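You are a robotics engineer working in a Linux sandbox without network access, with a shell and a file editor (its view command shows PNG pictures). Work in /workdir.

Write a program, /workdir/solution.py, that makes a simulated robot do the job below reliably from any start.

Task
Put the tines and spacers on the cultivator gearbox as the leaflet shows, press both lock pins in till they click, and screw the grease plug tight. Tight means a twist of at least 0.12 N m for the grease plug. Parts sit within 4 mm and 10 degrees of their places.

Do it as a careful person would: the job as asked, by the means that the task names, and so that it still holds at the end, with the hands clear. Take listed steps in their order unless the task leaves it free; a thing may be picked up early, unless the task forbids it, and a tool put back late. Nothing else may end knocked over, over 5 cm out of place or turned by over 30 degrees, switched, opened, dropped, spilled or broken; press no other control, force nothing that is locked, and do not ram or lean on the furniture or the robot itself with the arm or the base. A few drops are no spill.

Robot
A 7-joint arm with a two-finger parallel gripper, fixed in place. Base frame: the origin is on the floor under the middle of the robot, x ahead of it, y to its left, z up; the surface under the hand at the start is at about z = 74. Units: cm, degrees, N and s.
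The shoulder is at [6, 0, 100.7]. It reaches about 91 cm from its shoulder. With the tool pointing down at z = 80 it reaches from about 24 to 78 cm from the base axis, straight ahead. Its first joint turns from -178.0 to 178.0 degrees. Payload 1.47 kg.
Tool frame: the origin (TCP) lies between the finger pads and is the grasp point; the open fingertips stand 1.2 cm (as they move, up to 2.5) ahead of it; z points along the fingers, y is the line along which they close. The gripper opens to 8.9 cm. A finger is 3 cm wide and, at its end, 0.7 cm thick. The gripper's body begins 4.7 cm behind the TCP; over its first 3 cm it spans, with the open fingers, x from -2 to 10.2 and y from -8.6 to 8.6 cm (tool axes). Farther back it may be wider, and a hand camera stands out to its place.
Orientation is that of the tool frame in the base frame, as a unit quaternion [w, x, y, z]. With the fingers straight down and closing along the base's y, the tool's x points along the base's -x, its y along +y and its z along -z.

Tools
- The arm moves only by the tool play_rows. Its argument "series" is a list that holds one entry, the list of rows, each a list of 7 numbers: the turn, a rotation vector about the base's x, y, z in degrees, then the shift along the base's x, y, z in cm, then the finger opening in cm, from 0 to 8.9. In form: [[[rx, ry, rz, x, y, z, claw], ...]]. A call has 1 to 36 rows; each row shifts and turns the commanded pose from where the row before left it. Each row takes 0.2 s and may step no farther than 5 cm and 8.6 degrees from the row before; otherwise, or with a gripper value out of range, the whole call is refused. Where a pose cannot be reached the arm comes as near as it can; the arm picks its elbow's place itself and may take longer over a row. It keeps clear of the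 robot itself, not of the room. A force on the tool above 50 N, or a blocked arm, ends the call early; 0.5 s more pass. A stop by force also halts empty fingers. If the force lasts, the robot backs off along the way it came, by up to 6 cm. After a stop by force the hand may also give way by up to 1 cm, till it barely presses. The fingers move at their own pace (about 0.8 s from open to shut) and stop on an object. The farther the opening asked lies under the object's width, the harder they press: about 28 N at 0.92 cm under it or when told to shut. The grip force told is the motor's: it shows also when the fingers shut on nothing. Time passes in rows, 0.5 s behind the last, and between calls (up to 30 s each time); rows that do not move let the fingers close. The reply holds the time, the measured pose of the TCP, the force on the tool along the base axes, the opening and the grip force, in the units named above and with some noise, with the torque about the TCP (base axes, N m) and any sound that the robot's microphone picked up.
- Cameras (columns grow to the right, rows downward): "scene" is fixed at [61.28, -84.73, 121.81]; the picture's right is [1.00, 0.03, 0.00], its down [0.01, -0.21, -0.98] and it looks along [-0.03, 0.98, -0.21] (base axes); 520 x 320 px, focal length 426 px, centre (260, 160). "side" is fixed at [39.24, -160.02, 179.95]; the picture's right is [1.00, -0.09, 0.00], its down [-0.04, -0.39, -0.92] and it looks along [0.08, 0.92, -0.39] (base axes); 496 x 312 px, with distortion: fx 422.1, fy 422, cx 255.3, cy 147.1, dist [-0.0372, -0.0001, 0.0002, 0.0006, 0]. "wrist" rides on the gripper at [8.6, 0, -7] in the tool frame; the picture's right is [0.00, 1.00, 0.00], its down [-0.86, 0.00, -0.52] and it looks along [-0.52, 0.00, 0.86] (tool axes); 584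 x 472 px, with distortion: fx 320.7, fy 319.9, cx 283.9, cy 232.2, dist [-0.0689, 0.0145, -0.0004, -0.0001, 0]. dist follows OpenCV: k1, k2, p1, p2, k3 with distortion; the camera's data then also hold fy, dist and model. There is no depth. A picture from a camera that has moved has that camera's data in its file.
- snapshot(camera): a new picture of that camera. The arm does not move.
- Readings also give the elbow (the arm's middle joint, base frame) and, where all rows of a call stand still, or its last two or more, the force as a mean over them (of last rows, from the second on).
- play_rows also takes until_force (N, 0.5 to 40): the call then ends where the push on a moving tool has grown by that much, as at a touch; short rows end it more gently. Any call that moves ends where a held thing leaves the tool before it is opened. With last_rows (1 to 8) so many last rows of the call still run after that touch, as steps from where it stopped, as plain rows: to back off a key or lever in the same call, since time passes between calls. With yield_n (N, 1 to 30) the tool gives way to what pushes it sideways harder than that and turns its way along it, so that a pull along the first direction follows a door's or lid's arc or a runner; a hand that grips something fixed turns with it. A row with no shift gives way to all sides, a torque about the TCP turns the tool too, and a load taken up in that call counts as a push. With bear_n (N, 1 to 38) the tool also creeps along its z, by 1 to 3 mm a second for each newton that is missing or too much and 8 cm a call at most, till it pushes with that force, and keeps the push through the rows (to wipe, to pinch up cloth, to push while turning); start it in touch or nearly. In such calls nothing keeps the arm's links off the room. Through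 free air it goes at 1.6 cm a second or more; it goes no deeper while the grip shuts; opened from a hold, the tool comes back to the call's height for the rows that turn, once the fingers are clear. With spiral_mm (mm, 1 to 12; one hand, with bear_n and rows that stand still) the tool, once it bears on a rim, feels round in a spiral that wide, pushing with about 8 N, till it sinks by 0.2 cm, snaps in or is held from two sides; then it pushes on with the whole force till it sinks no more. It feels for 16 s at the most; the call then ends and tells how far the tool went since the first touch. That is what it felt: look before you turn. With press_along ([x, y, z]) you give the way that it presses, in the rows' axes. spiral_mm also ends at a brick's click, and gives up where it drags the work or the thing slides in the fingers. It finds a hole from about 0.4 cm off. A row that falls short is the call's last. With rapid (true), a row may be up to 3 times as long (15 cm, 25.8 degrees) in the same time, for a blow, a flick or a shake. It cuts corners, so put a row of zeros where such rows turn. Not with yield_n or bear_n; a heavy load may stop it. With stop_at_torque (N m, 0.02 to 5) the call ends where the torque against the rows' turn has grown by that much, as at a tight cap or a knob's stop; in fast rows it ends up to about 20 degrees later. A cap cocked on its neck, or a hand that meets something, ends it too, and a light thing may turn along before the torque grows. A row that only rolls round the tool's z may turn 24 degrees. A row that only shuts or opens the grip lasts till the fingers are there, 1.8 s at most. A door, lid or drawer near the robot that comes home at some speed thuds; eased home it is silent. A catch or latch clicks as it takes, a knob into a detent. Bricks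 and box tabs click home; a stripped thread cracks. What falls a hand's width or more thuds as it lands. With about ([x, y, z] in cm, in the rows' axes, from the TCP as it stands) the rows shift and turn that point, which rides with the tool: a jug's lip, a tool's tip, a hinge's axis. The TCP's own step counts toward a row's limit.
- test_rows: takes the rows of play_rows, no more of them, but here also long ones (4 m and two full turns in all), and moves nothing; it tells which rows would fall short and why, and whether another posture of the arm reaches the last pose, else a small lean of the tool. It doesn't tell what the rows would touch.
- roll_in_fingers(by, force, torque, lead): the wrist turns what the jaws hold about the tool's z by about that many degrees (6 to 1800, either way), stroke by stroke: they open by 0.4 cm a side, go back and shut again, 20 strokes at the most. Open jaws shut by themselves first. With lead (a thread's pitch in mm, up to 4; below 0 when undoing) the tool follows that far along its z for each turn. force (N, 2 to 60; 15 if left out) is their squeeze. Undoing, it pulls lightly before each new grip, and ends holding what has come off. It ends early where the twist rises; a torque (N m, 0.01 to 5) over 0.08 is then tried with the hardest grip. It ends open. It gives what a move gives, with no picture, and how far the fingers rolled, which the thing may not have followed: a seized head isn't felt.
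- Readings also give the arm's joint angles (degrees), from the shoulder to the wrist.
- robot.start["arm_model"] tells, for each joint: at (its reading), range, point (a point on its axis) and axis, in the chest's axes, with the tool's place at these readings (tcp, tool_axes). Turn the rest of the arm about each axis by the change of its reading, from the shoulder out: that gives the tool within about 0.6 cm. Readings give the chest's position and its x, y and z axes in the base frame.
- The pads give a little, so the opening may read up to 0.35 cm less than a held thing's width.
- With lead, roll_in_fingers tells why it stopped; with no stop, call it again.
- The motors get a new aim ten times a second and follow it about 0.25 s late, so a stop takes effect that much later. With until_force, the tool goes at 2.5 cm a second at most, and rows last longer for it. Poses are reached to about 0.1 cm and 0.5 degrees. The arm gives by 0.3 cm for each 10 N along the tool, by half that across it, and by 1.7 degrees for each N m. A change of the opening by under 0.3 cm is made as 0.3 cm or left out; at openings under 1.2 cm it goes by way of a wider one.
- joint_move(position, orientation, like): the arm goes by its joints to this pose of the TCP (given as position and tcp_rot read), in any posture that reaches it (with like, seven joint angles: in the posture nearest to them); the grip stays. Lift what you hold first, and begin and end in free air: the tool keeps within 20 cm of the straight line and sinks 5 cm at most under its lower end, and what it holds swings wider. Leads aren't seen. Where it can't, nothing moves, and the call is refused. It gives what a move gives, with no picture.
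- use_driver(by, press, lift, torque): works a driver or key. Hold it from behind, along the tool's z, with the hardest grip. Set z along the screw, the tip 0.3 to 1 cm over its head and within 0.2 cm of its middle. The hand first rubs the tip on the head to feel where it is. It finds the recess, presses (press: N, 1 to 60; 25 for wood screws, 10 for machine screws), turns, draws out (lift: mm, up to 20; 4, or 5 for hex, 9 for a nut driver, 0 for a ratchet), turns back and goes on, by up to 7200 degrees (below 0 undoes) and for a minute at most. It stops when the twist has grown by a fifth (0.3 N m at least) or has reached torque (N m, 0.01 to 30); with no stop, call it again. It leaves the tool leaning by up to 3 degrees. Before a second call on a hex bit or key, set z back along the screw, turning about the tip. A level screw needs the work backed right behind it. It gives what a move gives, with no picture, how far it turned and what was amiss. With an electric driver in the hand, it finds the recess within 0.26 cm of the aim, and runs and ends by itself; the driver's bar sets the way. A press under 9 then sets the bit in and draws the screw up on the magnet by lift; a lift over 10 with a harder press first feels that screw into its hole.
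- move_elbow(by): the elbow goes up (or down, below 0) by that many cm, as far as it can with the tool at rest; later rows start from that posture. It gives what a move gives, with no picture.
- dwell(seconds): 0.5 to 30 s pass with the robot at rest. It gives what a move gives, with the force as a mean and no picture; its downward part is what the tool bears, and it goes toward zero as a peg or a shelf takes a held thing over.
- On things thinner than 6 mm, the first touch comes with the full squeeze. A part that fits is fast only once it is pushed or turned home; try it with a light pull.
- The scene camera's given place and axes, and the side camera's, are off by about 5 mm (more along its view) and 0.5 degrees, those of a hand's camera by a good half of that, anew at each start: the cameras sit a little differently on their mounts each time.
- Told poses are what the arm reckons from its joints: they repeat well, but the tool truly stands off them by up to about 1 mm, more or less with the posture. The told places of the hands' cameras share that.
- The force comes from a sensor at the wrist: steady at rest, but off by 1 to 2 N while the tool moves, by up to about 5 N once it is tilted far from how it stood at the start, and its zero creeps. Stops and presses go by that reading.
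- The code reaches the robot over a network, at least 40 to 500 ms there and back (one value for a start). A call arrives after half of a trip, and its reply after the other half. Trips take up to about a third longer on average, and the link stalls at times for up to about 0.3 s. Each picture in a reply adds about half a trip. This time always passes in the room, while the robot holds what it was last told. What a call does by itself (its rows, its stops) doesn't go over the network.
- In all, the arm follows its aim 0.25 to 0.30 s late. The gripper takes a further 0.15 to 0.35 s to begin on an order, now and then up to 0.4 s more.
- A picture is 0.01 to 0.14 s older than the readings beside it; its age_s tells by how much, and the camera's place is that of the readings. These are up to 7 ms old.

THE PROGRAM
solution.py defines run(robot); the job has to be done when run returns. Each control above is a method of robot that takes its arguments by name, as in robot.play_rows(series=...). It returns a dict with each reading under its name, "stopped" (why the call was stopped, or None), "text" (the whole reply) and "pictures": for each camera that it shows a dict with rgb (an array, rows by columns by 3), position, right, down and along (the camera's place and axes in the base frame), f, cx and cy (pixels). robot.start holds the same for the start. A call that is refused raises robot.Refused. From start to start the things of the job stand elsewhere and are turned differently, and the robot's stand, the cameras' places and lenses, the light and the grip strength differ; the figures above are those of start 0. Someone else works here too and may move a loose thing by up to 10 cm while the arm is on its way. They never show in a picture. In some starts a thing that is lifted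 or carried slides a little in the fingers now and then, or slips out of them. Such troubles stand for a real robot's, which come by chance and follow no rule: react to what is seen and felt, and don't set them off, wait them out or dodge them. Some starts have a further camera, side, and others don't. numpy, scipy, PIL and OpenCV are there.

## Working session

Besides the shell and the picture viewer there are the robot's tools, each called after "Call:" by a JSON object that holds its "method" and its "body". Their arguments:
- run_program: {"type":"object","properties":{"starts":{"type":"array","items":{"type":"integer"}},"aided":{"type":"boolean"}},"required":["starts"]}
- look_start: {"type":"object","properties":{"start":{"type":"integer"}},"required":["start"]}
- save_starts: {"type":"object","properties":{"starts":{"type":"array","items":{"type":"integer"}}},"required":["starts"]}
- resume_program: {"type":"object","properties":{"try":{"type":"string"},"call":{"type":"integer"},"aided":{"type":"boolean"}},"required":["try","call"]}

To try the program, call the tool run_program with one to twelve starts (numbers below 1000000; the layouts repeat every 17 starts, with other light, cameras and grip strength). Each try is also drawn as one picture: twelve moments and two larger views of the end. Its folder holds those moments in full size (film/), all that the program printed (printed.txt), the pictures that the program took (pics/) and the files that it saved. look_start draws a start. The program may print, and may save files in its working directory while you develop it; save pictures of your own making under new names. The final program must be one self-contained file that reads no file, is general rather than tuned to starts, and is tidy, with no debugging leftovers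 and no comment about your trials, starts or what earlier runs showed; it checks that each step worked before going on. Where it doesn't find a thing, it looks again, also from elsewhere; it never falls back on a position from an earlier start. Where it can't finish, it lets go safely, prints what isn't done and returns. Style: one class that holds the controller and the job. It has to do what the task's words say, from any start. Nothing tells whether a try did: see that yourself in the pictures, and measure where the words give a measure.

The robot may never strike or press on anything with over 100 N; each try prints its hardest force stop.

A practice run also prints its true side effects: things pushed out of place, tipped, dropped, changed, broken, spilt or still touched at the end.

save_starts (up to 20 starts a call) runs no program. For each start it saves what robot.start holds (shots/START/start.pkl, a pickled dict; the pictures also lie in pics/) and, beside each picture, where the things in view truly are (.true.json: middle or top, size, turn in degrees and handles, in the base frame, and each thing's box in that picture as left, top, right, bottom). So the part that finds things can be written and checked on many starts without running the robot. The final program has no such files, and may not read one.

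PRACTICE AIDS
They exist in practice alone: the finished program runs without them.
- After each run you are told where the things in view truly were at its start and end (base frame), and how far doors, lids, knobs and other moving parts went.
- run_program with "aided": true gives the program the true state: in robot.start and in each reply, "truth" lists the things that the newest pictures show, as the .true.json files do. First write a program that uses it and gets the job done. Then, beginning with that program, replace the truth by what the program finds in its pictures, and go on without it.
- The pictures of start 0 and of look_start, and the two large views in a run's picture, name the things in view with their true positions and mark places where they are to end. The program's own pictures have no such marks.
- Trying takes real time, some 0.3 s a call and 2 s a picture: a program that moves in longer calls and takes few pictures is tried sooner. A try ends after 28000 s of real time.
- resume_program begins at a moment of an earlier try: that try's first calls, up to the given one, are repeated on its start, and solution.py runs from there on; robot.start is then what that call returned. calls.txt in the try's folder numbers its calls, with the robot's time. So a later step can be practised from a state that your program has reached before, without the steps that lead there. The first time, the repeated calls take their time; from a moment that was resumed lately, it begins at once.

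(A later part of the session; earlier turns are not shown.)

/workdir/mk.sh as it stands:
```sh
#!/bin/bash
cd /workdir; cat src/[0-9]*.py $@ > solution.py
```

```bash
cd /workdir && cat src/10_motion.py src/30_plan.py
```

```text
class Assembler:
    """Drives the arm, looks through its cameras and does the job."""

    def __init__(self, robot):
        self.robot, self.reply = robot, robot.start
        self.opening = min(robot.start["width"], 8.9)
        self.heard = ""
        self.origin, self.axes = np.array([0, 0, BOARD_HEIGHT]), np.eye(3)
        self.mount = np.zeros(6)
        self.read_arm_model(robot.start)
        self.fixed = fixed_points()
        self.points = {kind: part_points(kind) for kind in SHAPES}
        self.held = None
        self.parts = [self.new_part(kind, side, (np.multiply(place, (side, 1, 1)), np.eye(3)), (side * x, 0, SHAFT_Z))
                      for kind, place, x in STACK for side in (1, -1)]
        self.parts += [self.new_part("lock pin", side, None, (side * PIN_X, 0, SHAFT_FLAT + 0.95)) for side in (1, -1)]
        self.parts += [self.new_part("grease plug", 0, None, (0, 0, BOSS_TOP + 0.9))]

    @staticmethod
    def new_part(kind, side, pose, seat):
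        """pose is where the part lies (None if unknown), hold its pose in the tool frame while carried."""
        name = {1: "right ", -1: "left ", 0: ""}[side] + kind
        return SimpleNamespace(name=name, kind=kind, side=side, pose=pose, seat=np.array(seat, float),
                               home=pose, hold=None, mounted=False, done=False)

    # ---------------------------------------------------------------- the arm

    def read_arm_model(self, start):
        model, chest = start["arm_model"], np.array(start["chest axes"]).T
        self.joint_zero, self.joint_range = np.array(model["at"]), np.array(model["range"])
        self.joint_points = np.array(model["point"]) @ chest.T + start["chest position"]
        self.joint_axes = unit(np.array(model["axis"]) @ chest.T)
        self.tool_zero = (chest @ model["tcp"] + start["chest position"],
                          Rotation.from_matrix(chest @ np.array(model["tool_axes"]).T).as_matrix())

    def forward(self, joints):
        """The tool's pose in the base frame and its Jacobian."""
        R, shift, points, axes = np.eye(3), np.zeros(3), [], []
        for point, axis, M in zip(self.joint_points, self.joint_axes, turn(self.joint_axes, (joints - self.joint_zero)[:, None])):
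            points.append(R @ point + shift)
            axes.append(R @ axis)
            shift, R = shift + R @ (point - M @ point), R @ M
        position = R @ self.tool_zero[0] + shift
        return position, R @ self.tool_zero[1], np.vstack([np.cross(axes, position - points).T, 20 * np.transpose(axes)])

    def posture(self, pose):
        """Joint angles for a pose with the elbow up, or None where it is out of reach."""
        position, R = self.origin + self.axes @ pose[0], self.axes @ pose[1]
        x, y, _ = position - 20 * R[:, 2] - self.joint_points[0]
        bearing, heading = np.degrees(np.arctan2([y, R[1, 0] + R[0, 1]], [x, R[0, 0] - R[1, 1]]))
        joints = np.array([bearing, 20, 0, 100, 0, 50, (bearing - heading + 180) % 360 - 180])
        for n in range(40):
            stiffness = np.array([0, 0.05, 1, 0, 0.3, 0, 0]) * min(1, 0.7 ** (n - 12))
            reached, turned, J = self.forward(joints)
            error = np.r_[position - reached, 20 * np.radians(rotvec(R @ turned.T))]
            step = np.degrees(np.linalg.solve(J.T @ J + np.diag(stiffness + 2), J.T @ error - stiffness * np.radians(joints)))
            joints = np.clip(joints + step * min(1, 20 / abs(step).max()), self.joint_range[:, 0] + 4, self.joint_range[:, 1] - 4)
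            if np.linalg.norm(error) < 0.1:
                return joints
        return None

    def strain(self, pose):
        """How awkward a pose is for the arm: 0 when easy, infinite when out of reach."""
        joints = self.posture(pose)
        if joints is None:
            return np.inf
        elbow, wrist, roll = joints[3], joints[5], abs(joints[6])
        if not 38 < elbow < 162:
            return np.inf
        return max(0, 58 - elbow) / 20 + max(0, elbow - 148) / 12 + max(0, 32 - wrist) / 20 + max(0, roll - 150) / 20

    def call(self, control, **arguments):
        self.reply = getattr(self.robot, control)(**arguments)
        self.heard += " " + str(self.reply.get("heard", ""))
        return self.reply["stopped"]

    @property
    def pose(self):
        w, x, y, z = self.reply["tcp_rot"]
        return (self.axes.T @ (self.reply["position"] - self.origin),
                self.axes.T @ Rotation.from_quat([x, y, z, w]).as_matrix())

    @property
    def force(self):
        return self.axes.T @ self.reply["wrist_force"]

    def play(self, rows, **options):
        """Play rows of (turn, shift) in the board frame; returns why they stopped, if they did."""
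        rows = [[*self.axes @ swing, *self.axes @ shift, self.opening] for swing, shift in rows]
        for first in range(0, len(rows), 36):
            if self.call("play_rows", series=[np.array(rows[first:first + 36]).tolist()], **options):
                return self.reply["stopped"]
        return None

    def move(self, *poses, step=4.0, **options):
        """Go in straight lines through the poses."""
        rows, last = [], self.pose
        for pose in poses:
            count = steps_between(last, pose, step, 7.5)
            rows += [(rotvec(pose[1] @ last[1].T) / count, (pose[0] - last[0]) / count)] * count
            last = pose
        return self.play(rows, **options)

    def shift(self, by, **options):
        position, R = self.pose
        return self.move((position + by, R), **options)

    def rest(self, rows=1, **options):
        return self.play([(np.zeros(3), np.zeros(3))] * rows, **options)

    def settle_at(self, pose):
        """Go to a near pose and take out what the arm misses it by."""
        for _ in range(3):
            self.move(pose, step=2.0)
            self.rest()
            if np.linalg.norm(self.pose[0] - pose[0]) < 0.07:
                break

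    def set_fingers(self, opening):
        self.opening = float(np.clip(opening, 0, 8.9))
        self.rest()
        return self.reply["width"]

    # ---------------------------------------------------------------- room to move

    def obstacles(self, *left_out):
        parts = [p for p in self.parts if p.pose is not None and p is not self.held and not any(p is q for q in left_out)]
        return np.vstack([self.fixed] + [p.pose[0] + self.points[p.kind] @ p.pose[1].T for p in parts])

    @staticmethod
    def clearance(pose, opening, obstacles):
        """The hand's least distance from the obstacles, and from what it is over."""
        position, R = pose
        corners = position + hand_corners(opening) @ R.T
        local = (obstacles - position) @ R
        local = local[(abs(local[:, 0] - 3) < 10) & (abs(local[:, 1]) < 11) & (local[:, 2] < 5)]
        return hand_gap(local, opening).min(initial=2.5), (corners[:, 2] - floor_height(corners)).min()

    def way_clearance(self, poses):
        obstacles, least = self.obstacles(), np.inf
        tree = cKDTree(obstacles) if self.held else None
        for a, b in zip(poses, poses[1:]):
            for pose in between(a, b, steps_between(a, b, 1.2, 6)):
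                least = min(least, *self.clearance(pose, self.opening, obstacles))
                if self.held:
                    position, R = self.held_pose(pose)
                    points = position + self.points[self.held.kind][::3] @ R.T
                    least = min(least, tree.query(points, distance_upper_bound=2)[0].min())
        return least

    def held_pose(self, pose=None):
        position, R = pose or self.pose
        return position + R @ self.held.hold.at, R @ self.held.hold.R

    def raised(self, pose, height):
        """The pose lifted to a height and, where the arm needs it, drawn in or out till it is in reach."""
        position = np.r_[pose[0][:2], max(pose[0][2], height)]
        inward = unit((self.axes.T @ (self.joint_points[0] - self.origin) - position) * (1, 1, 0))
        for way in (0, 3, -3, 6, -6, 9, 12, 16, 20):
            if self.strain((position + way * inward, pose[1])) < 2.5:
                return position + way * inward, pose[1]
        return position, pose[1]

    def way_to(self, goal):
        """The lowest way from here to the goal that is clear, else the clearest."""
        start, best = self.pose, (-np.inf, None)
        enough = min(1.2, self.way_clearance([start, start]) - 0.1, self.way_clearance([goal, goal]) - 0.1)
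        for height in (None, 9, 13, 17, 21, 25, 29):
            way = [goal] if height is None else [self.raised(start, height), self.raised(goal, height), goal]
            room = self.way_clearance([start] + way)
            if room > best[0]:
                best = (room, way)
            if room >= enough:
                break
        return best[1]

    def travel(self, goal, opening=None):
        """Go from one free pose to another; wide turns and new postures are made high up."""
        start, joints = self.pose, self.posture(goal)
        if joints is None:
            raise Trouble("a pose is out of reach")
        if opening is not None and opening < self.opening:
            self.set_fingers(opening)
        change = abs(joints - self.reply["joint angles"])
        by_joints = change[6] > 100 or change[2] > 45 or np.linalg.norm(rotvec(goal[1] @ start[1].T)) > 100

        if by_joints:
            self.free_move(*self.way_to(self.raised(start, 27)))
            self.swing_to(self.raised(goal, 27))
        self.free_move(*self.way_to(goal))
        if opening is not None and opening != self.opening:
            self.set_fingers(opening)

    def free_move(self, *poses, step=3.0):
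        """Move where nothing should be met."""
        if self.move(*poses, step=step):
            raise Trouble("the arm stopped on its way: " + self.reply["stopped"])
        if np.linalg.norm(self.pose[0] - poses[-1][0]) > 0.6:
            self.move(poses[-1], step=1.0, until_force=10)
        if np.linalg.norm(self.pose[0] - poses[-1][0]) > 0.6:
            raise Trouble("the arm fell short of a pose")

    def swing_to(self, pose):
        joints = self.posture(pose)
        if joints is None:
            raise Trouble("a pose is out of reach")
        x, y, z, w = Rotation.from_matrix(self.axes @ pose[1]).as_quat().tolist()
        if self.call("joint_move", position=(self.origin + self.axes @ pose[0]).tolist(), orientation=[w, x, y, z], like=joints.tolist()):
            raise Trouble("the arm stopped on its way: " + self.reply["stopped"])

    # ---------------------------------------------------------------- choosing a hold

    @staticmethod
    def holds(kind):
        """A hold is the part's place (at) and rotation (R) in the tool frame, and the fingers' width."""
        if kind == "tine":
            return [SimpleNamespace(at=np.array([-5 * np.sin(np.radians(lean - gap)), 0, fingertip(0.3) + 1.85]),
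                                    R=hand(90, -lean).T, width=0.3) for lean, gap in TINE_HOLDS]
        return [SimpleNamespace(at=np.array([x, 0, fingertip(width) - depth]), R=turn(Y, slant - 90), width=width)
                for slant, x, depth, piece in HOLDS[kind] for width in [2 * SHAPES[kind][piece][0]]]

    def best_pose(self, kind, hold, place, opening, obstacles, ways):
        """The easiest tool pose that has the part at a place, with room to come and go: (cost, pose).

        ways lists the shifts that the hand must be free to make there, besides backing off."""
        best = (np.inf, None)
        for spin in [0] if kind == "tine" else range(0, 360, 10):
            R = place[1] @ turn(X, spin) @ hold.R.T
            position, lean = place[0] - R @ hold.at, angle(-R[:, 2], Z)
            cost = (lean / 60) ** 2
            if lean > 66 or cost >= best[0]:
                continue
            spots = [position + way * t for way in [*ways, -self.stand_off(kind) * R[:, 2]] for t in (0.5, 1)]
            gap, height = self.clearance((position, R), opening, obstacles)
            shut = self.clearance((position, R), hold.width, obstacles)
            if min(gap, height, *shut) < 0.1:
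                continue
            room = min(self.clearance((spot, R), opening, obstacles)[0] for spot in spots)
            if room < 0.1:
                continue
            cost += 2 * max(0, 0.6 - min(gap, shut[0])) + max(0, 1 - room)
            if cost < best[0]:
                cost += max(self.strain((spot, R)) for spot in [position] + spots[1::2])
            if cost < best[0]:
                best = (cost, (position, R))
        return best

    @staticmethod
    def stand_off(kind):
        return 8.0 if kind == "tine" else 4.0

    @staticmethod
    def lift(kind):
        return (5.5 if kind == "tine" else 3.0) * Z

    def plan(self, part, places, ways, obstacles=None):
        """The easiest way to take a part from where it lies to one of the places."""
        obstacles = self.obstacles(part) if obstacles is None else obstacles
        best = SimpleNamespace(cost=np.inf)
        both_ends = part.kind not in PEGS + ("tine",)
        lies = [part.pose] + [(part.pose[0], part.pose[1] @ turn(Z, 180))] * both_ends
        for rank, hold in enumerate(self.holds(part.kind)):
            puts = {}
            for lie, play in ((lie, play) for lie in lies for play in (1.6, 0.9)):
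                pick_cost, pick = self.best_pose(part.kind, hold, lie, hold.width + play, obstacles, [self.lift(part.kind)])
                pick_cost += 0.06 * rank + 1.6 - play
                for n, place in enumerate(places):
                    if pick_cost >= best.cost:
                        break
                    if n not in puts:
                        puts[n] = self.best_pose(part.kind, hold, place, hold.width + 1.0, obstacles, ways)
                    cost, put = puts[n]
                    cost += pick_cost + (np.linalg.norm(rotvec(put[1] @ pick[1].T)) / 240 if put else 0)
                    if cost < best.cost:
                        best = SimpleNamespace(cost=cost, hold=hold, pick=pick, opening=hold.width + play, put=put, place=place)
        return best

    def plan_fitting(self, part, obstacles=None):
        if part.kind in PEGS:
            lift = 1.4 if part.kind == "lock pin" else 0.0
            return self.plan(part, [(part.seat + lift * Z, frame_along(-Z))], [3 * Z], obstacles)
        R = np.eye(3) if part.kind == "tine" else frame_along(-part.side * X)
        return self.plan(part, [(part.seat, R)], [self.before_shaft(part) - part.seat], obstacles)

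    @staticmethod
    def before_shaft(part):
        return np.array([part.side * (SHAFT_END + SHAPES[part.kind][0][2] + 0.9), 0, SHAFT_Z])

    def finished_obstacles(self, part):
        """What will be in the way of a peg once the shaft carries its parts."""
        stack = [p for p in self.parts if p.kind not in PEGS]
        return np.vstack([self.obstacles(part, *stack)] + [p.seat + self.points[p.kind] for p in stack])

    def rest_places(self, part):
        """Free places to put a part down, so that it can be taken again in a better way."""
        if part.kind not in PEGS:
            return [(part.home[0] + 0.1 * Z, part.home[1])]
        radius = SHAPES[part.kind][0][0]
        tree = cKDTree(np.vstack([self.obstacles(part), self.finished_obstacles(part)]))
        spots = [np.array([x, -15.0, 0]) for x in (5, -5, 4, -4, 6, -6, 14, -14)]
        spots = sorted(spots, key=lambda spot: -min(3.0, tree.query(spot + Z)[0]))[:4]
        if part.kind == "grease plug" and part.pose[1][2, 0] < 0.5:
            return [(spot + 1.63 * Z, frame_along(-Z)) for spot in spots]
        return [(spot + (radius + 0.03) * Z, frame_along(turn(Z, heading) @ X)) for spot in spots for heading in (90, 60, 120)]
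```

```bash
cd /workdir && cat src/40_job.py src/stub.py src/surv.py
```

```text
    # ---------------------------------------------------------------- handling

    def backed_off(self, pose, kind):
        return pose[0] - self.stand_off(kind) * pose[1][:, 2], pose[1]

    def pick(self, part, planner):
        """Go over a part, look at it, take it and lift it; returns the plan that was followed."""
        for _ in range(4):
            plan = planner(part)
            if plan.cost == np.inf:
                raise Trouble("no way to take it where it lies")
            self.travel(self.backed_off(plan.pick, part.kind), plan.opening)
            before = part.pose
            self.locate(part)
            if np.linalg.norm(part.pose[0] - before[0]) < 0.7 and angle(part.pose[1][:, 0], before[1][:, 0]) < 15:
                break
        else:
            raise Trouble("it is not where it was just seen")
        part.hold = plan.hold
        pose = self.tool_for(part, part.pose, plan.pick[1])
        self.free_move((pose[0] - 1.5 * pose[1][:, 2], pose[1]))
        if self.move(pose, step=0.5, until_force=5) and np.linalg.norm(self.pose[0] - pose[0]) > 0.25:
            self.move(self.backed_off(pose, part.kind))
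            raise Trouble("the fingers met something on the way down")
        self.held = part
        self.set_fingers(part.hold.width - 1.0)
        self.check_grip()
        self.free_move((pose[0] + self.lift(part.kind), pose[1]), step=1.5)
        self.check_grip()
        return plan

    def check_grip(self):
        part, width = self.held, self.reply["width"]
        if not -0.2 < width - part.hold.width < 0.2:
            self.held = None
            raise Trouble("the fingers read %.2f cm, they do not hold it" % width)

    def tool_for(self, part, place, near):
        """The tool pose, turned as little as may be from near, that has the held part at a place."""
        if part.kind == "tine":
            R = place[1] @ part.hold.R.T
        else:
            now, wanted = near @ part.hold.R[:, 0], place[1][:, 0]
            if part.kind not in PEGS and now @ wanted < 0:
                wanted = -wanted
            R = turn(unit(np.cross(now, wanted)), angle(now, wanted)) @ near
        return place[0] - R @ part.hold.at, R

    def carry(self, part, place, near):
        """Bring the held part to a place in free air, by how it is seen to sit in the fingers."""
        self.travel(self.tool_for(part, place, near))
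        self.check_grip()
        self.see_held(part)
        self.settle_at(self.tool_for(part, place, near))
        self.check_grip()

    def let_go(self):
        part = self.held
        part.pose, self.held = self.held_pose(), None
        self.set_fingers(part.hold.width + 1.0)
        self.free_move(self.backed_off(self.pose, part.kind), step=2.0)

    def move_aside(self, part):
        plan = self.pick(part, lambda p: self.plan(p, self.rest_places(p), [2 * Z]))
        self.carry(part, (plan.place[0] + 2 * Z, plan.place[1]), plan.put[1])
        self.move(self.tool_for(part, plan.place, plan.put[1]), step=0.4, until_force=3)
        self.let_go()
        self.locate(part)

    def fetch(self, part):
        """Take a part in a hold that it can be fitted with; lay it down anew first if there is none."""
        for _ in range(2):
            if self.plan_fitting(part).cost < np.inf:
                break
            self.move_aside(part)
        return self.pick(part, self.plan_fitting)

    # ---------------------------------------------------------------- the job

    def slide_on(self, part):
        plan = self.fetch(part)
        inward, front = -part.side * X, self.before_shaft(part)
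        self.carry(part, (front, plan.place[1]), plan.put[1])
        self.shift(3.0 * inward, step=0.4, until_force=6)
        self.note("on", part)
        self.shift(inward * ((part.seat - self.held_pose()[0]) @ inward + 0.5), step=0.5, until_force=8)
        self.note("home", part)
        short = (part.seat - self.held_pose()[0]) @ inward
        self.let_go()
        if short > 0.25:
            raise Trouble("it stopped %.1f cm short" % short)
        part.pose, part.mounted, part.done = (part.seat, np.eye(3)), True, True

    def set_in(self, part):
        plan = self.fetch(part)
        self.carry(part, (plan.place[0] + 1.3 * Z, plan.place[1]), plan.put[1])
        self.shift(-1.8 * Z, step=0.15, until_force=4)
        self.note("in", part)
        self.let_go()
        part.mounted = True

    def press_pin(self, part):
        R = hand(0 if part.side > 0 else 180)
        top = part.seat + 0.95 * Z
        above = top + (2.5 + fingertip(0)) * Z + 0.7 * part.side * X
        self.travel((above, R), 0.0)
        for _ in range(4):
            self.heard = ""
            self.settle_at((above, R))
            self.shift(-2.6 * Z, step=0.3, until_force=3)
            self.rest(20, bear_n=36, yield_n=2)
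            proud = self.pose[0][2] - fingertip(0) - top[2]
            self.note("pressed %.2f %s" % (proud, self.heard), part)
            self.shift(3 * Z, step=1.5)
            if "snap" in self.heard:
                part.pose, part.done = (part.seat, frame_along(-Z)), True
                return
        raise Trouble("it did not click")

    def screw_plug(self, part):
        R = hand(90)
        at = part.pose[0] * Z + (fingertip(2.5) - 0.5) * Z
        self.travel((at + 3 * Z, R), 4.0)
        self.settle_at((at, R))
        for _ in range(3):
            stopped = self.call("roll_in_fingers", by=1440, force=15, torque=0.22, lead=1.5)
            self.note("rolled %s %s" % (self.reply.get("fingers rolled"), self.heard), part)
            if stopped:
                break
        self.set_fingers(4.5)
        self.shift(6 * Z)
        part.done = True

    def run(self):
        self.survey()
        for part in self.parts * 2:
            if part.kind in PEGS and self.plan_fitting(part, self.finished_obstacles(part)).cost > 3.5:
                if self.plan(part, self.rest_places(part), [2 * Z]).cost < np.inf:
                    self.move_aside(part)
        for part in self.parts:
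            if part.kind not in PEGS:
                self.slide_on(part)
                continue
            self.set_in(part)
            (self.press_pin if part.kind == "lock pin" else self.screw_plug)(part)
        self.travel((np.array([0, -12, 32.0]), hand(90)))


def run(robot):
    Assembler(robot).run()


import pickle,traceback
np.set_printoptions(suppress=True,linewidth=200,precision=2)
NAMES={'star tine':'tine'}
def things(r):
    t=r.get('truth'); return t['things'] if isinstance(t,dict) else t
class Dev(Assembler):
    n=0
    def note(s,tag,part=None):
        p,R=s.pose; up=-R[:,2]
        print('%6.1f'%s.reply['time_s'],part.name if part else '',tag,'c',s.held_pose()[0] if s.held else p,'lean %.0f h %.0f'%(angle(up,Z),np.degrees(np.arctan2(R[1,0]+R[0,1],R[0,0]-R[1,1]))),'F',s.force.round(1),'w',s.reply['width'],'j',np.round(s.reply['joint angles']).astype(int),(s.reply['stopped'] or '')[:40])
    def snap(s,tag):
        r=s.robot.snapshot(camera='wrist'); s.pic=r['pictures']['wrist']; s.n+=1
        s.truth=[]
        for t in things(r):
            k=NAMES.get(t['name'],t['name'])
            if k in SHAPES:
                c=s.axes.T@(np.array(t['centre'])-s.origin); yaw=t['yaw']-s.yaw
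                a=turn(Z,yaw)@turn(X,-t['tilt'])@Z
                s.truth.append((k,c,a,t))
        pickle.dump(dict(pic=s.pic,pose=s.pose,origin=s.origin,axes=s.axes,truth=s.truth,width=s.reply['width'],held=s.held,parts=s.parts,tag=tag),open('%03d_%s.pkl'%(s.n,tag.replace(' ','_')),'wb'))
        for k,c,a,t in s.truth:
            mid={'lock pin':1.1,'grease plug':0.5}.get(k,0)
            ps=[(s.held_pose() if p is s.held else p.pose,p) for p in s.parts if p.kind==k and p.pose is not None]
            if not ps: continue
            e,q,p=min(((c-q[0]-mid*q[1][:,0],q,p) for q,p in ps),key=lambda v:np.linalg.norm(v[0]))
            an=min(angle(a,q[1][:,0]),angle(-a,q[1][:,0]))
            key=(p.name,tuple((c*2).round()))
            if (np.linalg.norm(e)>0.3 or (an>14 and k in PEGS) or abs(t['tilt']-90)>5 and k not in PEGS) and key not in s.told:
                s.told.add(key); print('   !!',tag,':',p.name,'HELD' if p is s.held else '','at',c,'off',e,'ang %.0f'%an,t['yaw']-s.yaw,t['tilt'])
    def true_pose(s,k,c,a):
        if k=='tine': return c,np.eye(3)
        if k not in PEGS: return c,frame_along(a)
        mid={'lock pin':1.1,'grease plug':0.5}[k]
        def px(P):
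            q=(s.origin+s.axes@P-s.pic['position'])@np.array([s.pic['right'],s.pic['down'],s.pic['along']]).T
            K=np.array([[s.pic['f'],0,s.pic['cx']],[0,s.pic.get('fy',s.pic['f']),s.pic['cy']],[0,0,1]])
            u,v=cv2.projectPoints(q[None],np.zeros(3),np.zeros(3),K,np.array(s.pic.get('dist',np.zeros(5)),float))[0][0,0]
            u=int(np.clip(u,1,582));v=int(np.clip(v,1,470)); r,g,b=s.pic['rgb'][v-1:v+2,u-1:u+2].reshape(-1,3).mean(0)
            return (min(r,g)-b)/(r+g+10) if k=='lock pin' else -(r+g+b)
        if abs(a[2])<0.7 and px(c+1.4*mid*a)<px(c-1.4*mid*a): a=-a
        return c+mid*a,frame_along(-a)
    def inview(s,P):
        q=(s.origin+s.axes@P-s.pic['position'])@np.array([s.pic['right'],s.pic['down'],s.pic['along']]).T
        return abs(q[0]/q[2])<0.85 and abs(q[1]/q[2])<0.68
    def survey(s):
        s.told=set()
        caps=[t for t in things(s.robot.start) if t['name']=='dust cap']; s.yaw=caps[0]['yaw']+90; s.axes=turn(Z,s.yaw)
        o=np.mean([c['centre'] for c in caps],0)+s.axes@[0,14.45,-2.3]
        b=np.round(s.axes.T@o); b[2]=75; b[1]-=1.5; s.origin=s.axes@b
        found=[]
        for p,R in (((0,-12,36),hand(90,-31)),((-14,-11,25),hand(90,-31)),((-12,-8,25),hand(180,-10,20)),((14,-11,25),hand(90,-31)),((12,-8,25),hand(0,-10,20))):
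            if s.posture((np.array(p,float),R)) is None: continue
            s.travel((np.array(p,float),R)); s.snap('survey')
            for k,c,a,t in s.truth:
                if k in PEGS and not any(np.linalg.norm(c-f[1])<0.5 for f in found) and s.inview(c): found.append((k,c,s.true_pose(k,c,a)))
        pins=sorted([f for f in found if f[0]=='lock pin'],key=lambda f:-f[1][0])
        for p,f in zip(s.parts[12:],pins+[f for f in found if f[0]!='lock pin']): p.pose=f[2]; print(p.name,p.pose[0],p.pose[1][:,0])
    def nearest(s,part,c0):
        c=[t for t in s.truth if t[0]==part.kind]
        return min(c,key=lambda t:np.linalg.norm(t[1]-c0)) if c else None
    def locate(s,part):
        s.snap('locate '+part.name); t=s.nearest(part,part.pose[0])
        if t is None: print('   !! not in view',part.name); return
        q=s.true_pose(*t[:3])
        if part.kind in PEGS or np.linalg.norm(q[0]-part.pose[0])>0.25: part.pose=q
    def see_held(s,part):
        s.snap('held '+part.name); p,R=s.pose; h=s.held_pose(); t=s.nearest(part,h[0])
        if t is None: return
        e=t[1]-{'lock pin':1.1,'grease plug':0.5}.get(part.kind,0)*h[1][:,0]-h[0]
        if np.linalg.norm(e)>0.12 and np.linalg.norm(e)<2: part.hold.at=part.hold.at+R.T@e
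    def let_go(s):
        part=s.held; super().let_go(); s.snap('left '+part.name)
    def pick(s,part,planner):
        plan=super().pick(part,planner); s.note('picked cost %.1f'%plan.cost,part); s.snap('lifted '+part.name); return plan
def run(robot):
    d=Dev(robot)
    try: d.run(); print('DONE')
    except Trouble as e:
        d.note('TROUBLE '+str(e)); print(d.reply['text'][:200]); d.snap('trouble')
def run(robot):
    d=Dev(robot); d.survey()
    pickle.dump(robot.start,open('start.pkl','wb'))
    for p in d.parts[12:]:
        if p.pose is None: continue
        for R in (hand(90,-31),):
            c=p.pose[0]; pos=np.array([c[0],c[1]-3.8,14.0 if c[1]<-8 else 24.0])
            pos[1]=min(pos[1],-13) if c[1]<-8 else pos[1]-8
            if c[1]>-8: pos[0]=9
            if d.strain((pos,R))<9: d.travel((pos,R)); d.snap('near')
```

```bash
cd /workdir && cat geo.py ba.py t_peg.py ov.py mon.py crop.py; ls runs; ls runs/015_start18 runs/014_start0
```

```text
from base import *
from scipy.optimize import least_squares
def load(f):
    d=pickle.load(open(f,'rb')); p=d['pic']; B=d['B']; o=d['o']
    C=B.T@np.array([p['right'],p['down'],p['along']]).T
    U,_,Vt=np.linalg.svd(C); C=U@Vt
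    d['C']=C; d['c']=B.T@(p['position']-o)
    d['K']=np.array([[p['f'],0,p['cx']],[0,p.get('fy',p['f']),p['cy']],[0,0,1]]); d['D']=np.array(p.get('dist',np.zeros(5)),float)
    d['p']=B.T@(np.array(d['pos'])-o); d['R']=B.T@quat_R(d['rot']); d['rgb']=p['rgb']
    return d
def cam(d,cal=None):
    if cal is None: return d['c'],d['C']
    return d['c']+d['C']@cal[:3], d['C']@rv(cal[3:6])
def proj(d,P,cal=None):
    c,C=cam(d,cal); Q=(np.atleast_2d(P)-c)@C
    return cv2.projectPoints(Q.astype(float),np.zeros(3),np.zeros(3),d['K'],d['D'])[0][:,0]
def ray(d,uv,cal=None):
    c,C=cam(d,cal); n=cv2.undistortPoints(np.array(uv,float).reshape(-1,1,2),d['K'],d['D'])[:,0]
    v=np.c_[n,np.ones(len(n))]@C.T
    return c,v/np.linalg.norm(v,axis=1)[:,None]
def hit(d,uv,axis,val,cal=None):
    c,v=ray(d,uv,cal); return c+v*((val-c[axis])/v[:,axis])[:,None]
def tri(obs,cal=None):
    A=np.zeros((3,3));b=np.zeros(3)
    for d,uv in obs:
        c,v=ray(d,uv,cal); M=np.eye(3)-np.outer(v[0],v[0]); A+=M;b+=M@c
    return np.linalg.solve(A,b)
from scipy import ndimage as ndi
def sample(d,P,cal=None,img=None):
    sh=P.shape[:-1]; uv=proj(d,P.reshape(-1,3),cal).astype(np.float32)
    img=d['rgb'].astype(np.float32) if img is None else img
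    if len(sh)==1: sh=(1,)+sh
    return cv2.remap(img,uv[:,0].reshape(sh),uv[:,1].reshape(sh),cv2.INTER_CUBIC,borderValue=0)
def ortho(d,c,half,res,cal=None,u=(1,0,0),v=(0,1,0)):
    hx,hy=(half,half) if np.isscalar(half) else half
    a=np.arange(-round(hx/res),round(hx/res)+1)*res; b=np.arange(-round(hy/res),round(hy/res)+1)*res
    P=np.array(c,float)+a[None,:,None]*np.array(u,float)+b[:,None,None]*np.array(v,float)
    return sample(d,P,cal),P
def find_hole(d,c,ax,ay,square,rim,cal=None,search=0.7):
    res=0.04
    uv=proj(d,c,cal)[0]
    if not(12<uv[0]<572 and 12<uv[1]<460): return None
    im,P=ortho(d,c,search+max(ax,ay)+rim+0.1,res,cal); g=im.mean(2)
    n=int((max(ax,ay)+rim)/res)+1; yy,xx=np.mgrid[-n:n+1,-n:n+1]*res
    sd=np.maximum(abs(xx)-ax,abs(yy)-ay) if square else np.hypot(xx,yy)-ax
    t=(sd>0).astype(np.float32); t=cv2.GaussianBlur(t,(0,0),1.2); m=(sd<rim).astype(np.float32)
    sc=np.nan_to_num(cv2.matchTemplate(g,t,cv2.TM_CCOEFF_NORMED,mask=m),nan=0,posinf=0,neginf=0)
    j,i=np.unravel_index(sc.argmax(),sc.shape); q=P[j+n,i+n].copy(); score=sc.max()
    th=np.arange(32)*np.pi/16; e=np.c_[np.cos(th),np.sin(th),0*th]
    r0=1/np.maximum(abs(e[:,0])/ax,abs(e[:,1])/ay) if square else np.full(32,ax)
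    dr=np.linspace(-0.2,0.2,41)
    for it in range(3):
        s=sample(d,q+e[:,None]*(r0[:,None]+dr)[...,None],cal).mean(2)
        gr=np.maximum(np.gradient(s,axis=1),0)**3; off=(gr*dr).sum(1)/(gr.sum(1)+1e-9)
        A=np.c_[e[:,:2],np.ones(32),np.cos(2*th)]; x=np.linalg.lstsq(A,off,rcond=None)[0]; q[:2]+=x[:2]
    return q,score,np.std(off-A@x),ax+x[2]+x[3],ay+x[2]-x[3]
from geo import *
import glob,sys
LM=np.array([[-15.5,-1.5,11.7],[15.5,-1.5,11.7],[0,-1.5,16.3],[-10,-14.5,2.3],[0,-14.5,1.3],[10,-14.5,2.3]])
SH=[(0.42,0.3,1,0.3)]*2+[(0.56,0.56,0,0.4),(0.32,0.32,0,0.4),(0.56,0.56,0,0.4),(0.32,0.32,0,0.4)]
runs=sys.argv[1:]; obs=[]
for k,r in enumerate(runs):
    for f in sorted(glob.glob(r+'/*.pkl')):
        d=load(f)
        for i,(c,s) in enumerate(zip(LM,SH)):
            v=d['c']-c; v/=np.linalg.norm(v)
            if v[2]<0.72 or (i<2 and abs(v[0])>0.3): continue
            h=find_hole(d,c,*s)
            if h is None: continue
            ok=h[1]>0.8 and h[2]<0.035
            if ok: obs.append((k,f,d,i,proj(d,h[0])[0],h))
for i in range(6): print(i,len([o for o in obs if o[3]==i]),np.median([o[5][3:] for o in obs if o[3]==i],0).round(3))
n=len(runs)
def res(x):
    L=x[:18].reshape(6,3); cal=x[18:18+6*n].reshape(n,6); bo=x[18+6*n:].reshape(n,4); out=[]
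    for k,f,d,i,uv,h in obs:
        P=rz(bo[k,3])@L[i]+bo[k,:3]
        out.append((proj(d,P,cal[k])[0]-uv)*np.linalg.norm(P-d['c'])/d['K'][0,0]/0.03)
    return np.r_[np.ravel(out),(cal/[.3,.3,.3,.4,.4,.4]).ravel(),(bo/[.07,.07,.07,.1]).ravel()]
r=least_squares(res,np.r_[LM.ravel(),np.zeros(10*n)],loss='soft_l1')
x=r.x; print(x[:18].reshape(6,3).round(3)); print(x[18:18+6*n].reshape(n,6).round(2)); print(x[18+6*n:].reshape(n,4).round(2))
e=r.fun[:2*len(obs)].reshape(-1,2)*0.3
print('rms mm',np.sqrt((e**2).mean()))
if n<4:
  for f in sorted(set(o[1] for o in obs)): print(f,' '.join(f'{o[3]}:({a[0]:.2f},{a[1]:.2f})' for o,a in zip(obs,e) if o[1]==f))
import sys; sts=list(map(int,sys.argv[1:])); sys.argv=['x']; exec(open('t_plan.py').read())
import glob
def setup(st):
    r=R(); r.start=pickle.load(open(f'shots/{st}/start.pkl','rb'))
    th=json.load(open(f'shots/{st}/pics/000_wrist.true.json'))['things']
    a=Assembler(r)
    caps=[t for t in th if t['name']=='dust cap']; yaw=caps[0]['yaw']+90; a.axes=turn(Z,yaw)
    o=np.mean([c['centre'] for c in caps],0)+a.axes@[0,14.45,-2.3]; b=np.round(a.axes.T@o); b[2]=75; b[1]-=1.5; a.origin=a.axes@b
    L=[]
    for f in glob.glob(f'shots/{st}/pics/*.true.json'):
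        for t in json.load(open(f))['things']:
            if t['name'] in PEGS:
                c=a.axes.T@(t['centre']-a.origin)
                if not any(np.linalg.norm(c-l[1])<0.3 for l in L): L.append((t['name'],c,turn(Z,t['yaw']-yaw)@turn(X,-t['tilt'])@Z))
    return a,L
def d(a,p): 
    R=p[1]; return 'lean %2.0f h %4.0f'%(angle(-R[:,2],Z),np.degrees(np.arctan2(R[1,0]+R[0,1],R[0,0]-R[1,1])))+' '+str(a.posture(p).round().astype(int)[[3,5,6]])
for st in sts:
  a,L=setup(st); print('==',st)
  for sg in (1,-1):
    pins=sorted([l for l in L if l[0]=='lock pin'],key=lambda l:-l[1][0])
    for p,l in zip(a.parts[12:14],pins): p.pose=(l[1]+1.1*sg*l[2]+0.03*Z,frame_along(-sg*l[2]))
    for l in L:
        if l[0]!='lock pin': s2=sg if abs(l[2][2])<0.7 else 1; a.parts[14].pose=(l[1]+0.5*s2*l[2],frame_along(-s2*l[2]))
    for p in a.parts[12:]:
        if p.pose is None or (sg<0 and abs(p.pose[1][2,0])>0.7): continue
        t=time.time(); pl=a.plan_fitting(p,a.finished_obstacles(p)); txt='fit'
        if pl.cost>3.5: txt='aside(%.1f)'%pl.cost; pl=a.plan(p,a.rest_places(p),[2*Z])
        print('  ',p.name[:10],p.pose[0].round(1),txt,'%.2f'%pl.cost,*((round(90+rotvec(pl.hold.R)[1]),pl.hold.at[0],d(a,pl.pick),'->',d(a,pl.put),pl.place[0][:2]) if pl.cost<99 else ()),'%.1fs'%(time.time()-t))
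import sys; from geo import load,proj,ray,hit,tri,cam
exec(open('src/00_head.py').read())
def wire_box(m,h):
    c=[np.array(m)+np.array(h)*s for s in [(i,j,k) for i in(-1,1) for j in(-1,1) for k in(-1,1)]]
    return [np.linspace(c[a],c[b],6) for a in range(8) for b in range(a) if bin(a^b).count('1')==1]
def wire_rod(a,b,r):
    F=frame_along(unit(np.subtract(b,a))); t=np.linspace(0,2*np.pi,40); c=r*np.c_[0*t,np.cos(t),np.sin(t)]@F.T
    return [a+c,b+c]
def draw(f,extra=[],sc=2):
    d=load(f); im=cv2.resize(d['rgb'][:,:,::-1].copy(),None,fx=sc,fy=sc,interpolation=cv2.INTER_CUBIC)
    L=extra[:]
    for m,h in BOXES: L+=wire_box(m,h)
    for a,b,r in RODS: L+=wire_rod(np.array(a),np.array(b),r)
    for l in L:
        q=(l-d['c'])@d['C']
        if (q[:,2]<2).any() or (abs(q[:,:2]/q[:,2:])>1.3).any(): continue
        cv2.polylines(im,[((proj(d,l)+0.5)*sc*8-4).astype(np.int32)],False,(0,255,0),1,cv2.LINE_AA,3)
    return im[::-1,::-1]
if __name__=='__main__':
    cv2.imwrite('v/a.png',np.vstack([np.hstack([draw('runs/006_start9/%s.pkl'%n,sc=1.6) for n in ns]) for ns in (('t2_left','collar_held'),('long_front','../011_start9/pin_done2'))]))
import sys,cv2,numpy as np
# mon.py out cols scale rot files...
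out,cols,sc,rot=sys.argv[1],int(sys.argv[2]),float(sys.argv[3]),int(sys.argv[4])
ims=[]
for f in sys.argv[5:]:
    im=cv2.imread(f)
    if im is None: print('missing',f); continue
    if rot: im=im[::-1,::-1].copy()
    im=cv2.resize(im,None,fx=sc,fy=sc,interpolation=cv2.INTER_CUBIC if sc>1 else cv2.INTER_AREA)
    cv2.putText(im,f.split('/')[-1][:-4],(4,14),0,0.5,(0,255,255),1)
    ims.append(im)
H=max(i.shape[0] for i in ims);W=max(i.shape[1] for i in ims)
ims=[cv2.copyMakeBorder(i,0,H-i.shape[0],0,W-i.shape[1],0) for i in ims]
while len(ims)%cols: ims.append(ims[0]*0)
cv2.imwrite(out,np.vstack([np.hstack(ims[i:i+cols]) for i in range(0,len(ims),cols)]))
import sys,cv2,numpy as np
# crop.py out scale  file x0 y0 x1 y1 ...   (coordinates in the 180-degree turned picture)
out,sc=sys.argv[1],float(sys.argv[2]); a=sys.argv[3:]; ims=[]
for i in range(0,len(a),5):
    im=cv2.imread(a[i])[::-1,::-1]; x0,y0,x1,y1=map(int,a[i+1:i+5])
    ims.append(cv2.resize(im[y0:y1,x0:x1],None,fx=sc,fy=sc,interpolation=cv2.INTER_CUBIC))
H=max(i.shape[0] for i in ims)
cv2.imwrite(out,np.hstack([cv2.copyMakeBorder(i,0,H-i.shape[0],0,4,0) for i in ims]))
003_start0
004_start0
005_start10
005_start7
005_start9
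006_start9
007_start0
008_start9
009_start9
010_start9
011_start9
012_start0
012_start9
013_start0
014_start0
014_start1
014_start2
015_start18
015_start20
015_start21
015_start22
015_start23
015_start24
015_start25
015_start28
015_start29
015_start30
015_start32
015_start33
runs/014_start0:
001_survey.pkl
002_locate_right_lock_pin.pkl
003_lifted_right_lock_pin.pkl
004_held_right_lock_pin.pkl
005_left_right_lock_pin.pkl
006_locate_right_lock_pin.pkl
007_locate_left_lock_pin.pkl
008_lifted_left_lock_pin.pkl
009_held_left_lock_pin.pkl
010_left_left_lock_pin.pkl
011_locate_left_lock_pin.pkl
012_locate_right_dust_cap.pkl
013_lifted_right_dust_cap.pkl
014_held_right_dust_cap.pkl
015_left_right_dust_cap.pkl
016_locate_left_dust_cap.pkl
017_lifted_left_dust_cap.pkl
018_held_left_dust_cap.pkl
019_left_left_dust_cap.pkl
020_locate_right_short_spacer.pkl
021_lifted_right_short_spacer.pkl
022_held_right_short_spacer.pkl
023_left_right_short_spacer.pkl
024_locate_left_short_spacer.pkl
025_lifted_left_short_spacer.pkl
026_held_left_short_spacer.pkl
027_left_left_short_spacer.pkl
028_locate_right_tine.pkl
029_lifted_right_tine.pkl
030_held_right_tine.pkl
031_left_right_tine.pkl
032_locate_left_tine.pkl
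033_lifted_left_tine.pkl
034_held_left_tine.pkl
035_left_left_tine.pkl
036_locate_right_long_spacer.pkl
037_lifted_right_long_spacer.pkl
038_held_right_long_spacer.pkl
039_left_right_long_spacer.pkl
040_trouble.pkl
calls.txt
film
film.png
pics
printed.txt
solution.py

runs/015_start18:
001_survey.pkl
002_survey.pkl
003_survey.pkl
004_survey.pkl
005_survey.pkl
006_near.pkl
007_near.pkl
008_near.pkl
calls.txt
film
film.png
pics
printed.txt
solution.py
start.pkl
```

View /workdir/start0/pics/000_scene.png

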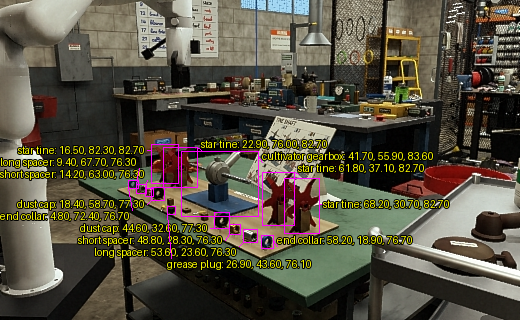

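View /workdir/start0/pics/000_wrist.png

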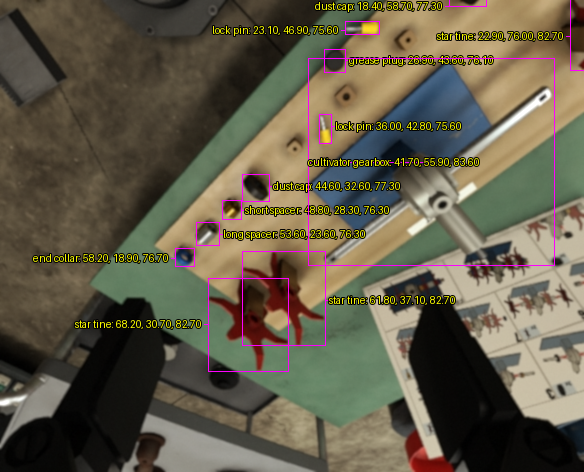

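```bash
cd /workdir && ls -la --time-style=full-iso runs/015_start*/printed.txt | awk '{print $7,$9}'; tail -5 runs/014_start0/printed.txt; tail -n 30 runs/014_start2/printed.txt | cut -c1-200; nproc; free -g; ./mk.sh src/stub.py; python -c "import solution"
```

```text
22:40:42.801658780 runs/015_start18/printed.txt
22:40:57.699734926 runs/015_start20/printed.txt
22:40:56.103601784 runs/015_start21/printed.txt
22:40:40.279180626 runs/015_start22/printed.txt
22:41:10.769336914 runs/015_start23/printed.txt
22:41:10.862915581 runs/015_start24/printed.txt
22:40:39.819008117 runs/015_start25/printed.txt
22:41:12.408449986 runs/015_start28/printed.txt
22:40:41.233417438 runs/015_start29/printed.txt
22:40:55.995286477 runs/015_start30/printed.txt
22:40:55.988834942 runs/015_start32/printed.txt
22:41:11.203009441 runs/015_start33/printed.txt
wrist_force: [-0.2, -0.3, -0.2]
wrist_torque: [0.05, -0.04, -0.02]
width: 3.67
grasp_force: 0.0
joint angles: [46.1
 221.4 left tine on c [-15.63  -0.02  11.03] lean 10 h 90 F [ 0.2 -0.1 -2.6] w 0.29 j [77 28 -9 92  0 50 24] 
 226.0 left tine home c [-7.04 -0.03 11.05] lean 10 h 90 F [-5.7  1.7 -4. ] w 0.29 j [ 70  22 -10 102   2  46  14] 
 242.1 right long spacer picked cost 0.5 c [ 31.2  -12.9    4.37] lean 0 h -0 F [ 0.4  0.2 -0.2] w 2.69 j [ 45  23 -28 118  16  42  52] 
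 253.7 right long spacer on c [15.88 -0.03 10.94] lean 0 h 0 F [ 0.1  0.3 -0.2] w 2.69 j [ 58  30 -25  95  14  58  73] 
 257.3 right long spacer home c [ 9.66 -0.05 10.98] lean 0 h 0 F [ 5.7  1.1 -0.3] w 2.69 j [ 63  28 -23  97  12  57  80] 
   !! left right long spacer : right tine  at [ 6.98  0.01 10.9 ] off [-0.02  0.01 -0.1 ] ang 15 75.0 90
 275.0 left long spacer picked cost 0.5 c [-31.28 -13.04   4.37] lean 0 h -180 F [ 0.2  0.2 -0.4] w 2.69 j [ 86  38   2  90  -2  52 -46] 
 284.7 left long spacer on c [-15.97  -0.04  10.96] lean 0 h -180 F [0.2 0.5 1.3] w 2.69 j [ 69  38   0  78   0  64 -66] 
 288.2 left long spacer home c [-9.72 -0.06 10.98] lean 1 h -180 F [-5.7  1.8 -0.3] w 2.69 j [ 64  33   0  87   1  60 -72] 
 304.1 right tine picked cost 0.4 c [36.54  2.41 13.13] lean 0 h 90 F [ 0.1 -0.1 -3.1] w 0.29 j [ 33  45 -22  62  15  76 -31] 
   !! lifted right tine : right tine HELD at [36.54  2.55 13.4 ] off [-0.    0.15  0.27] ang 7 83.0 90
 312.1 right tine on c [15.63 -0.01 10.97] lean 0 h 90 F [ 0.3  0.1 -2.8] w 0.29 j [ 55  27 -20  94  10  61 -13] 
 314.4 right tine home c [12.39 -0.05 10.99] lean 0 h 90 F [ 6.2 -0.6 -2.7] w 0.29 j [ 58  26 -19  95   9  61  -8] 
 332.5 left tine picked cost 1.5 c [-36.57   2.38  13.29] lean 19 h 90 F [ 0.3  0.1 -2.6] w 0.29 j [ 89  58 -10  40  -4  67  42] 
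 341.4 left tine on c [-15.55   0.05  11.02] lean 19 h 90 F [ 0.2 -0.1 -2.7] w 0.29 j [ 81  24 -13 102  -4  36  28] 
 343.8 left tine home c [-12.33   0.    10.99] lean 19 h 90 F [-3.5 -0.6 -2.9] w 0.29 j [ 78  22 -13 106  -4  35  25] 
   !! left left tine : left tine  at [-7.02  0.01 10.9 ] off [-0.02  0.01 -0.1 ] ang 72 198.0 90
 360.1 right end collar picked cost 0.6 c [ 37.77 -13.08   4.71] lean 10 h 0 F [ 0.2 -0.8 -0.3] w 3.36 j [ 40  35 -36 102  32  60  33] 
 369.5 right end collar on c [14.91 -0.01 11.02] lean 10 h 0 F [ 0.  -1.6  0.3] w 3.36 j [ 60  34 -33  92  30  65  62] 
 370.9 right end collar home c [13.94  0.02 10.98] lean 10 h 0 F [ 4.  -1.3 -0.4] w 3.36 j [ 62  33 -33  92  30  65  64] 
   !! left right end collar : right tine  at [12.35  0.01 10.9 ] off [-0.05  0.01 -0.1 ] ang 29 61.0 90
 375.4  TROUBLE a pose is out of reach c [15.92  0.11 27.91] lean 10 h 0 F [-0.2 -0.6 -0.4] w 4.37 j [ 58  28 -34  74  24  86  70] 
time_s: 375.4
position: [52.0, 36.55, 102.91]
tcp_rot: [-0.031, 0.921, -0.38, -0.078]
wrist_force: [-0.6, -0.3, -0.4]
wrist_torque: [0.06, -0.05, 0.0]
width: 4.37
grasp_force: 0.1
joint angles: [58.4,
2
               total        used        free      shared  buff/cache   available
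Mem:               3           0           3           0           0           3
Swap:              0           0           0
```

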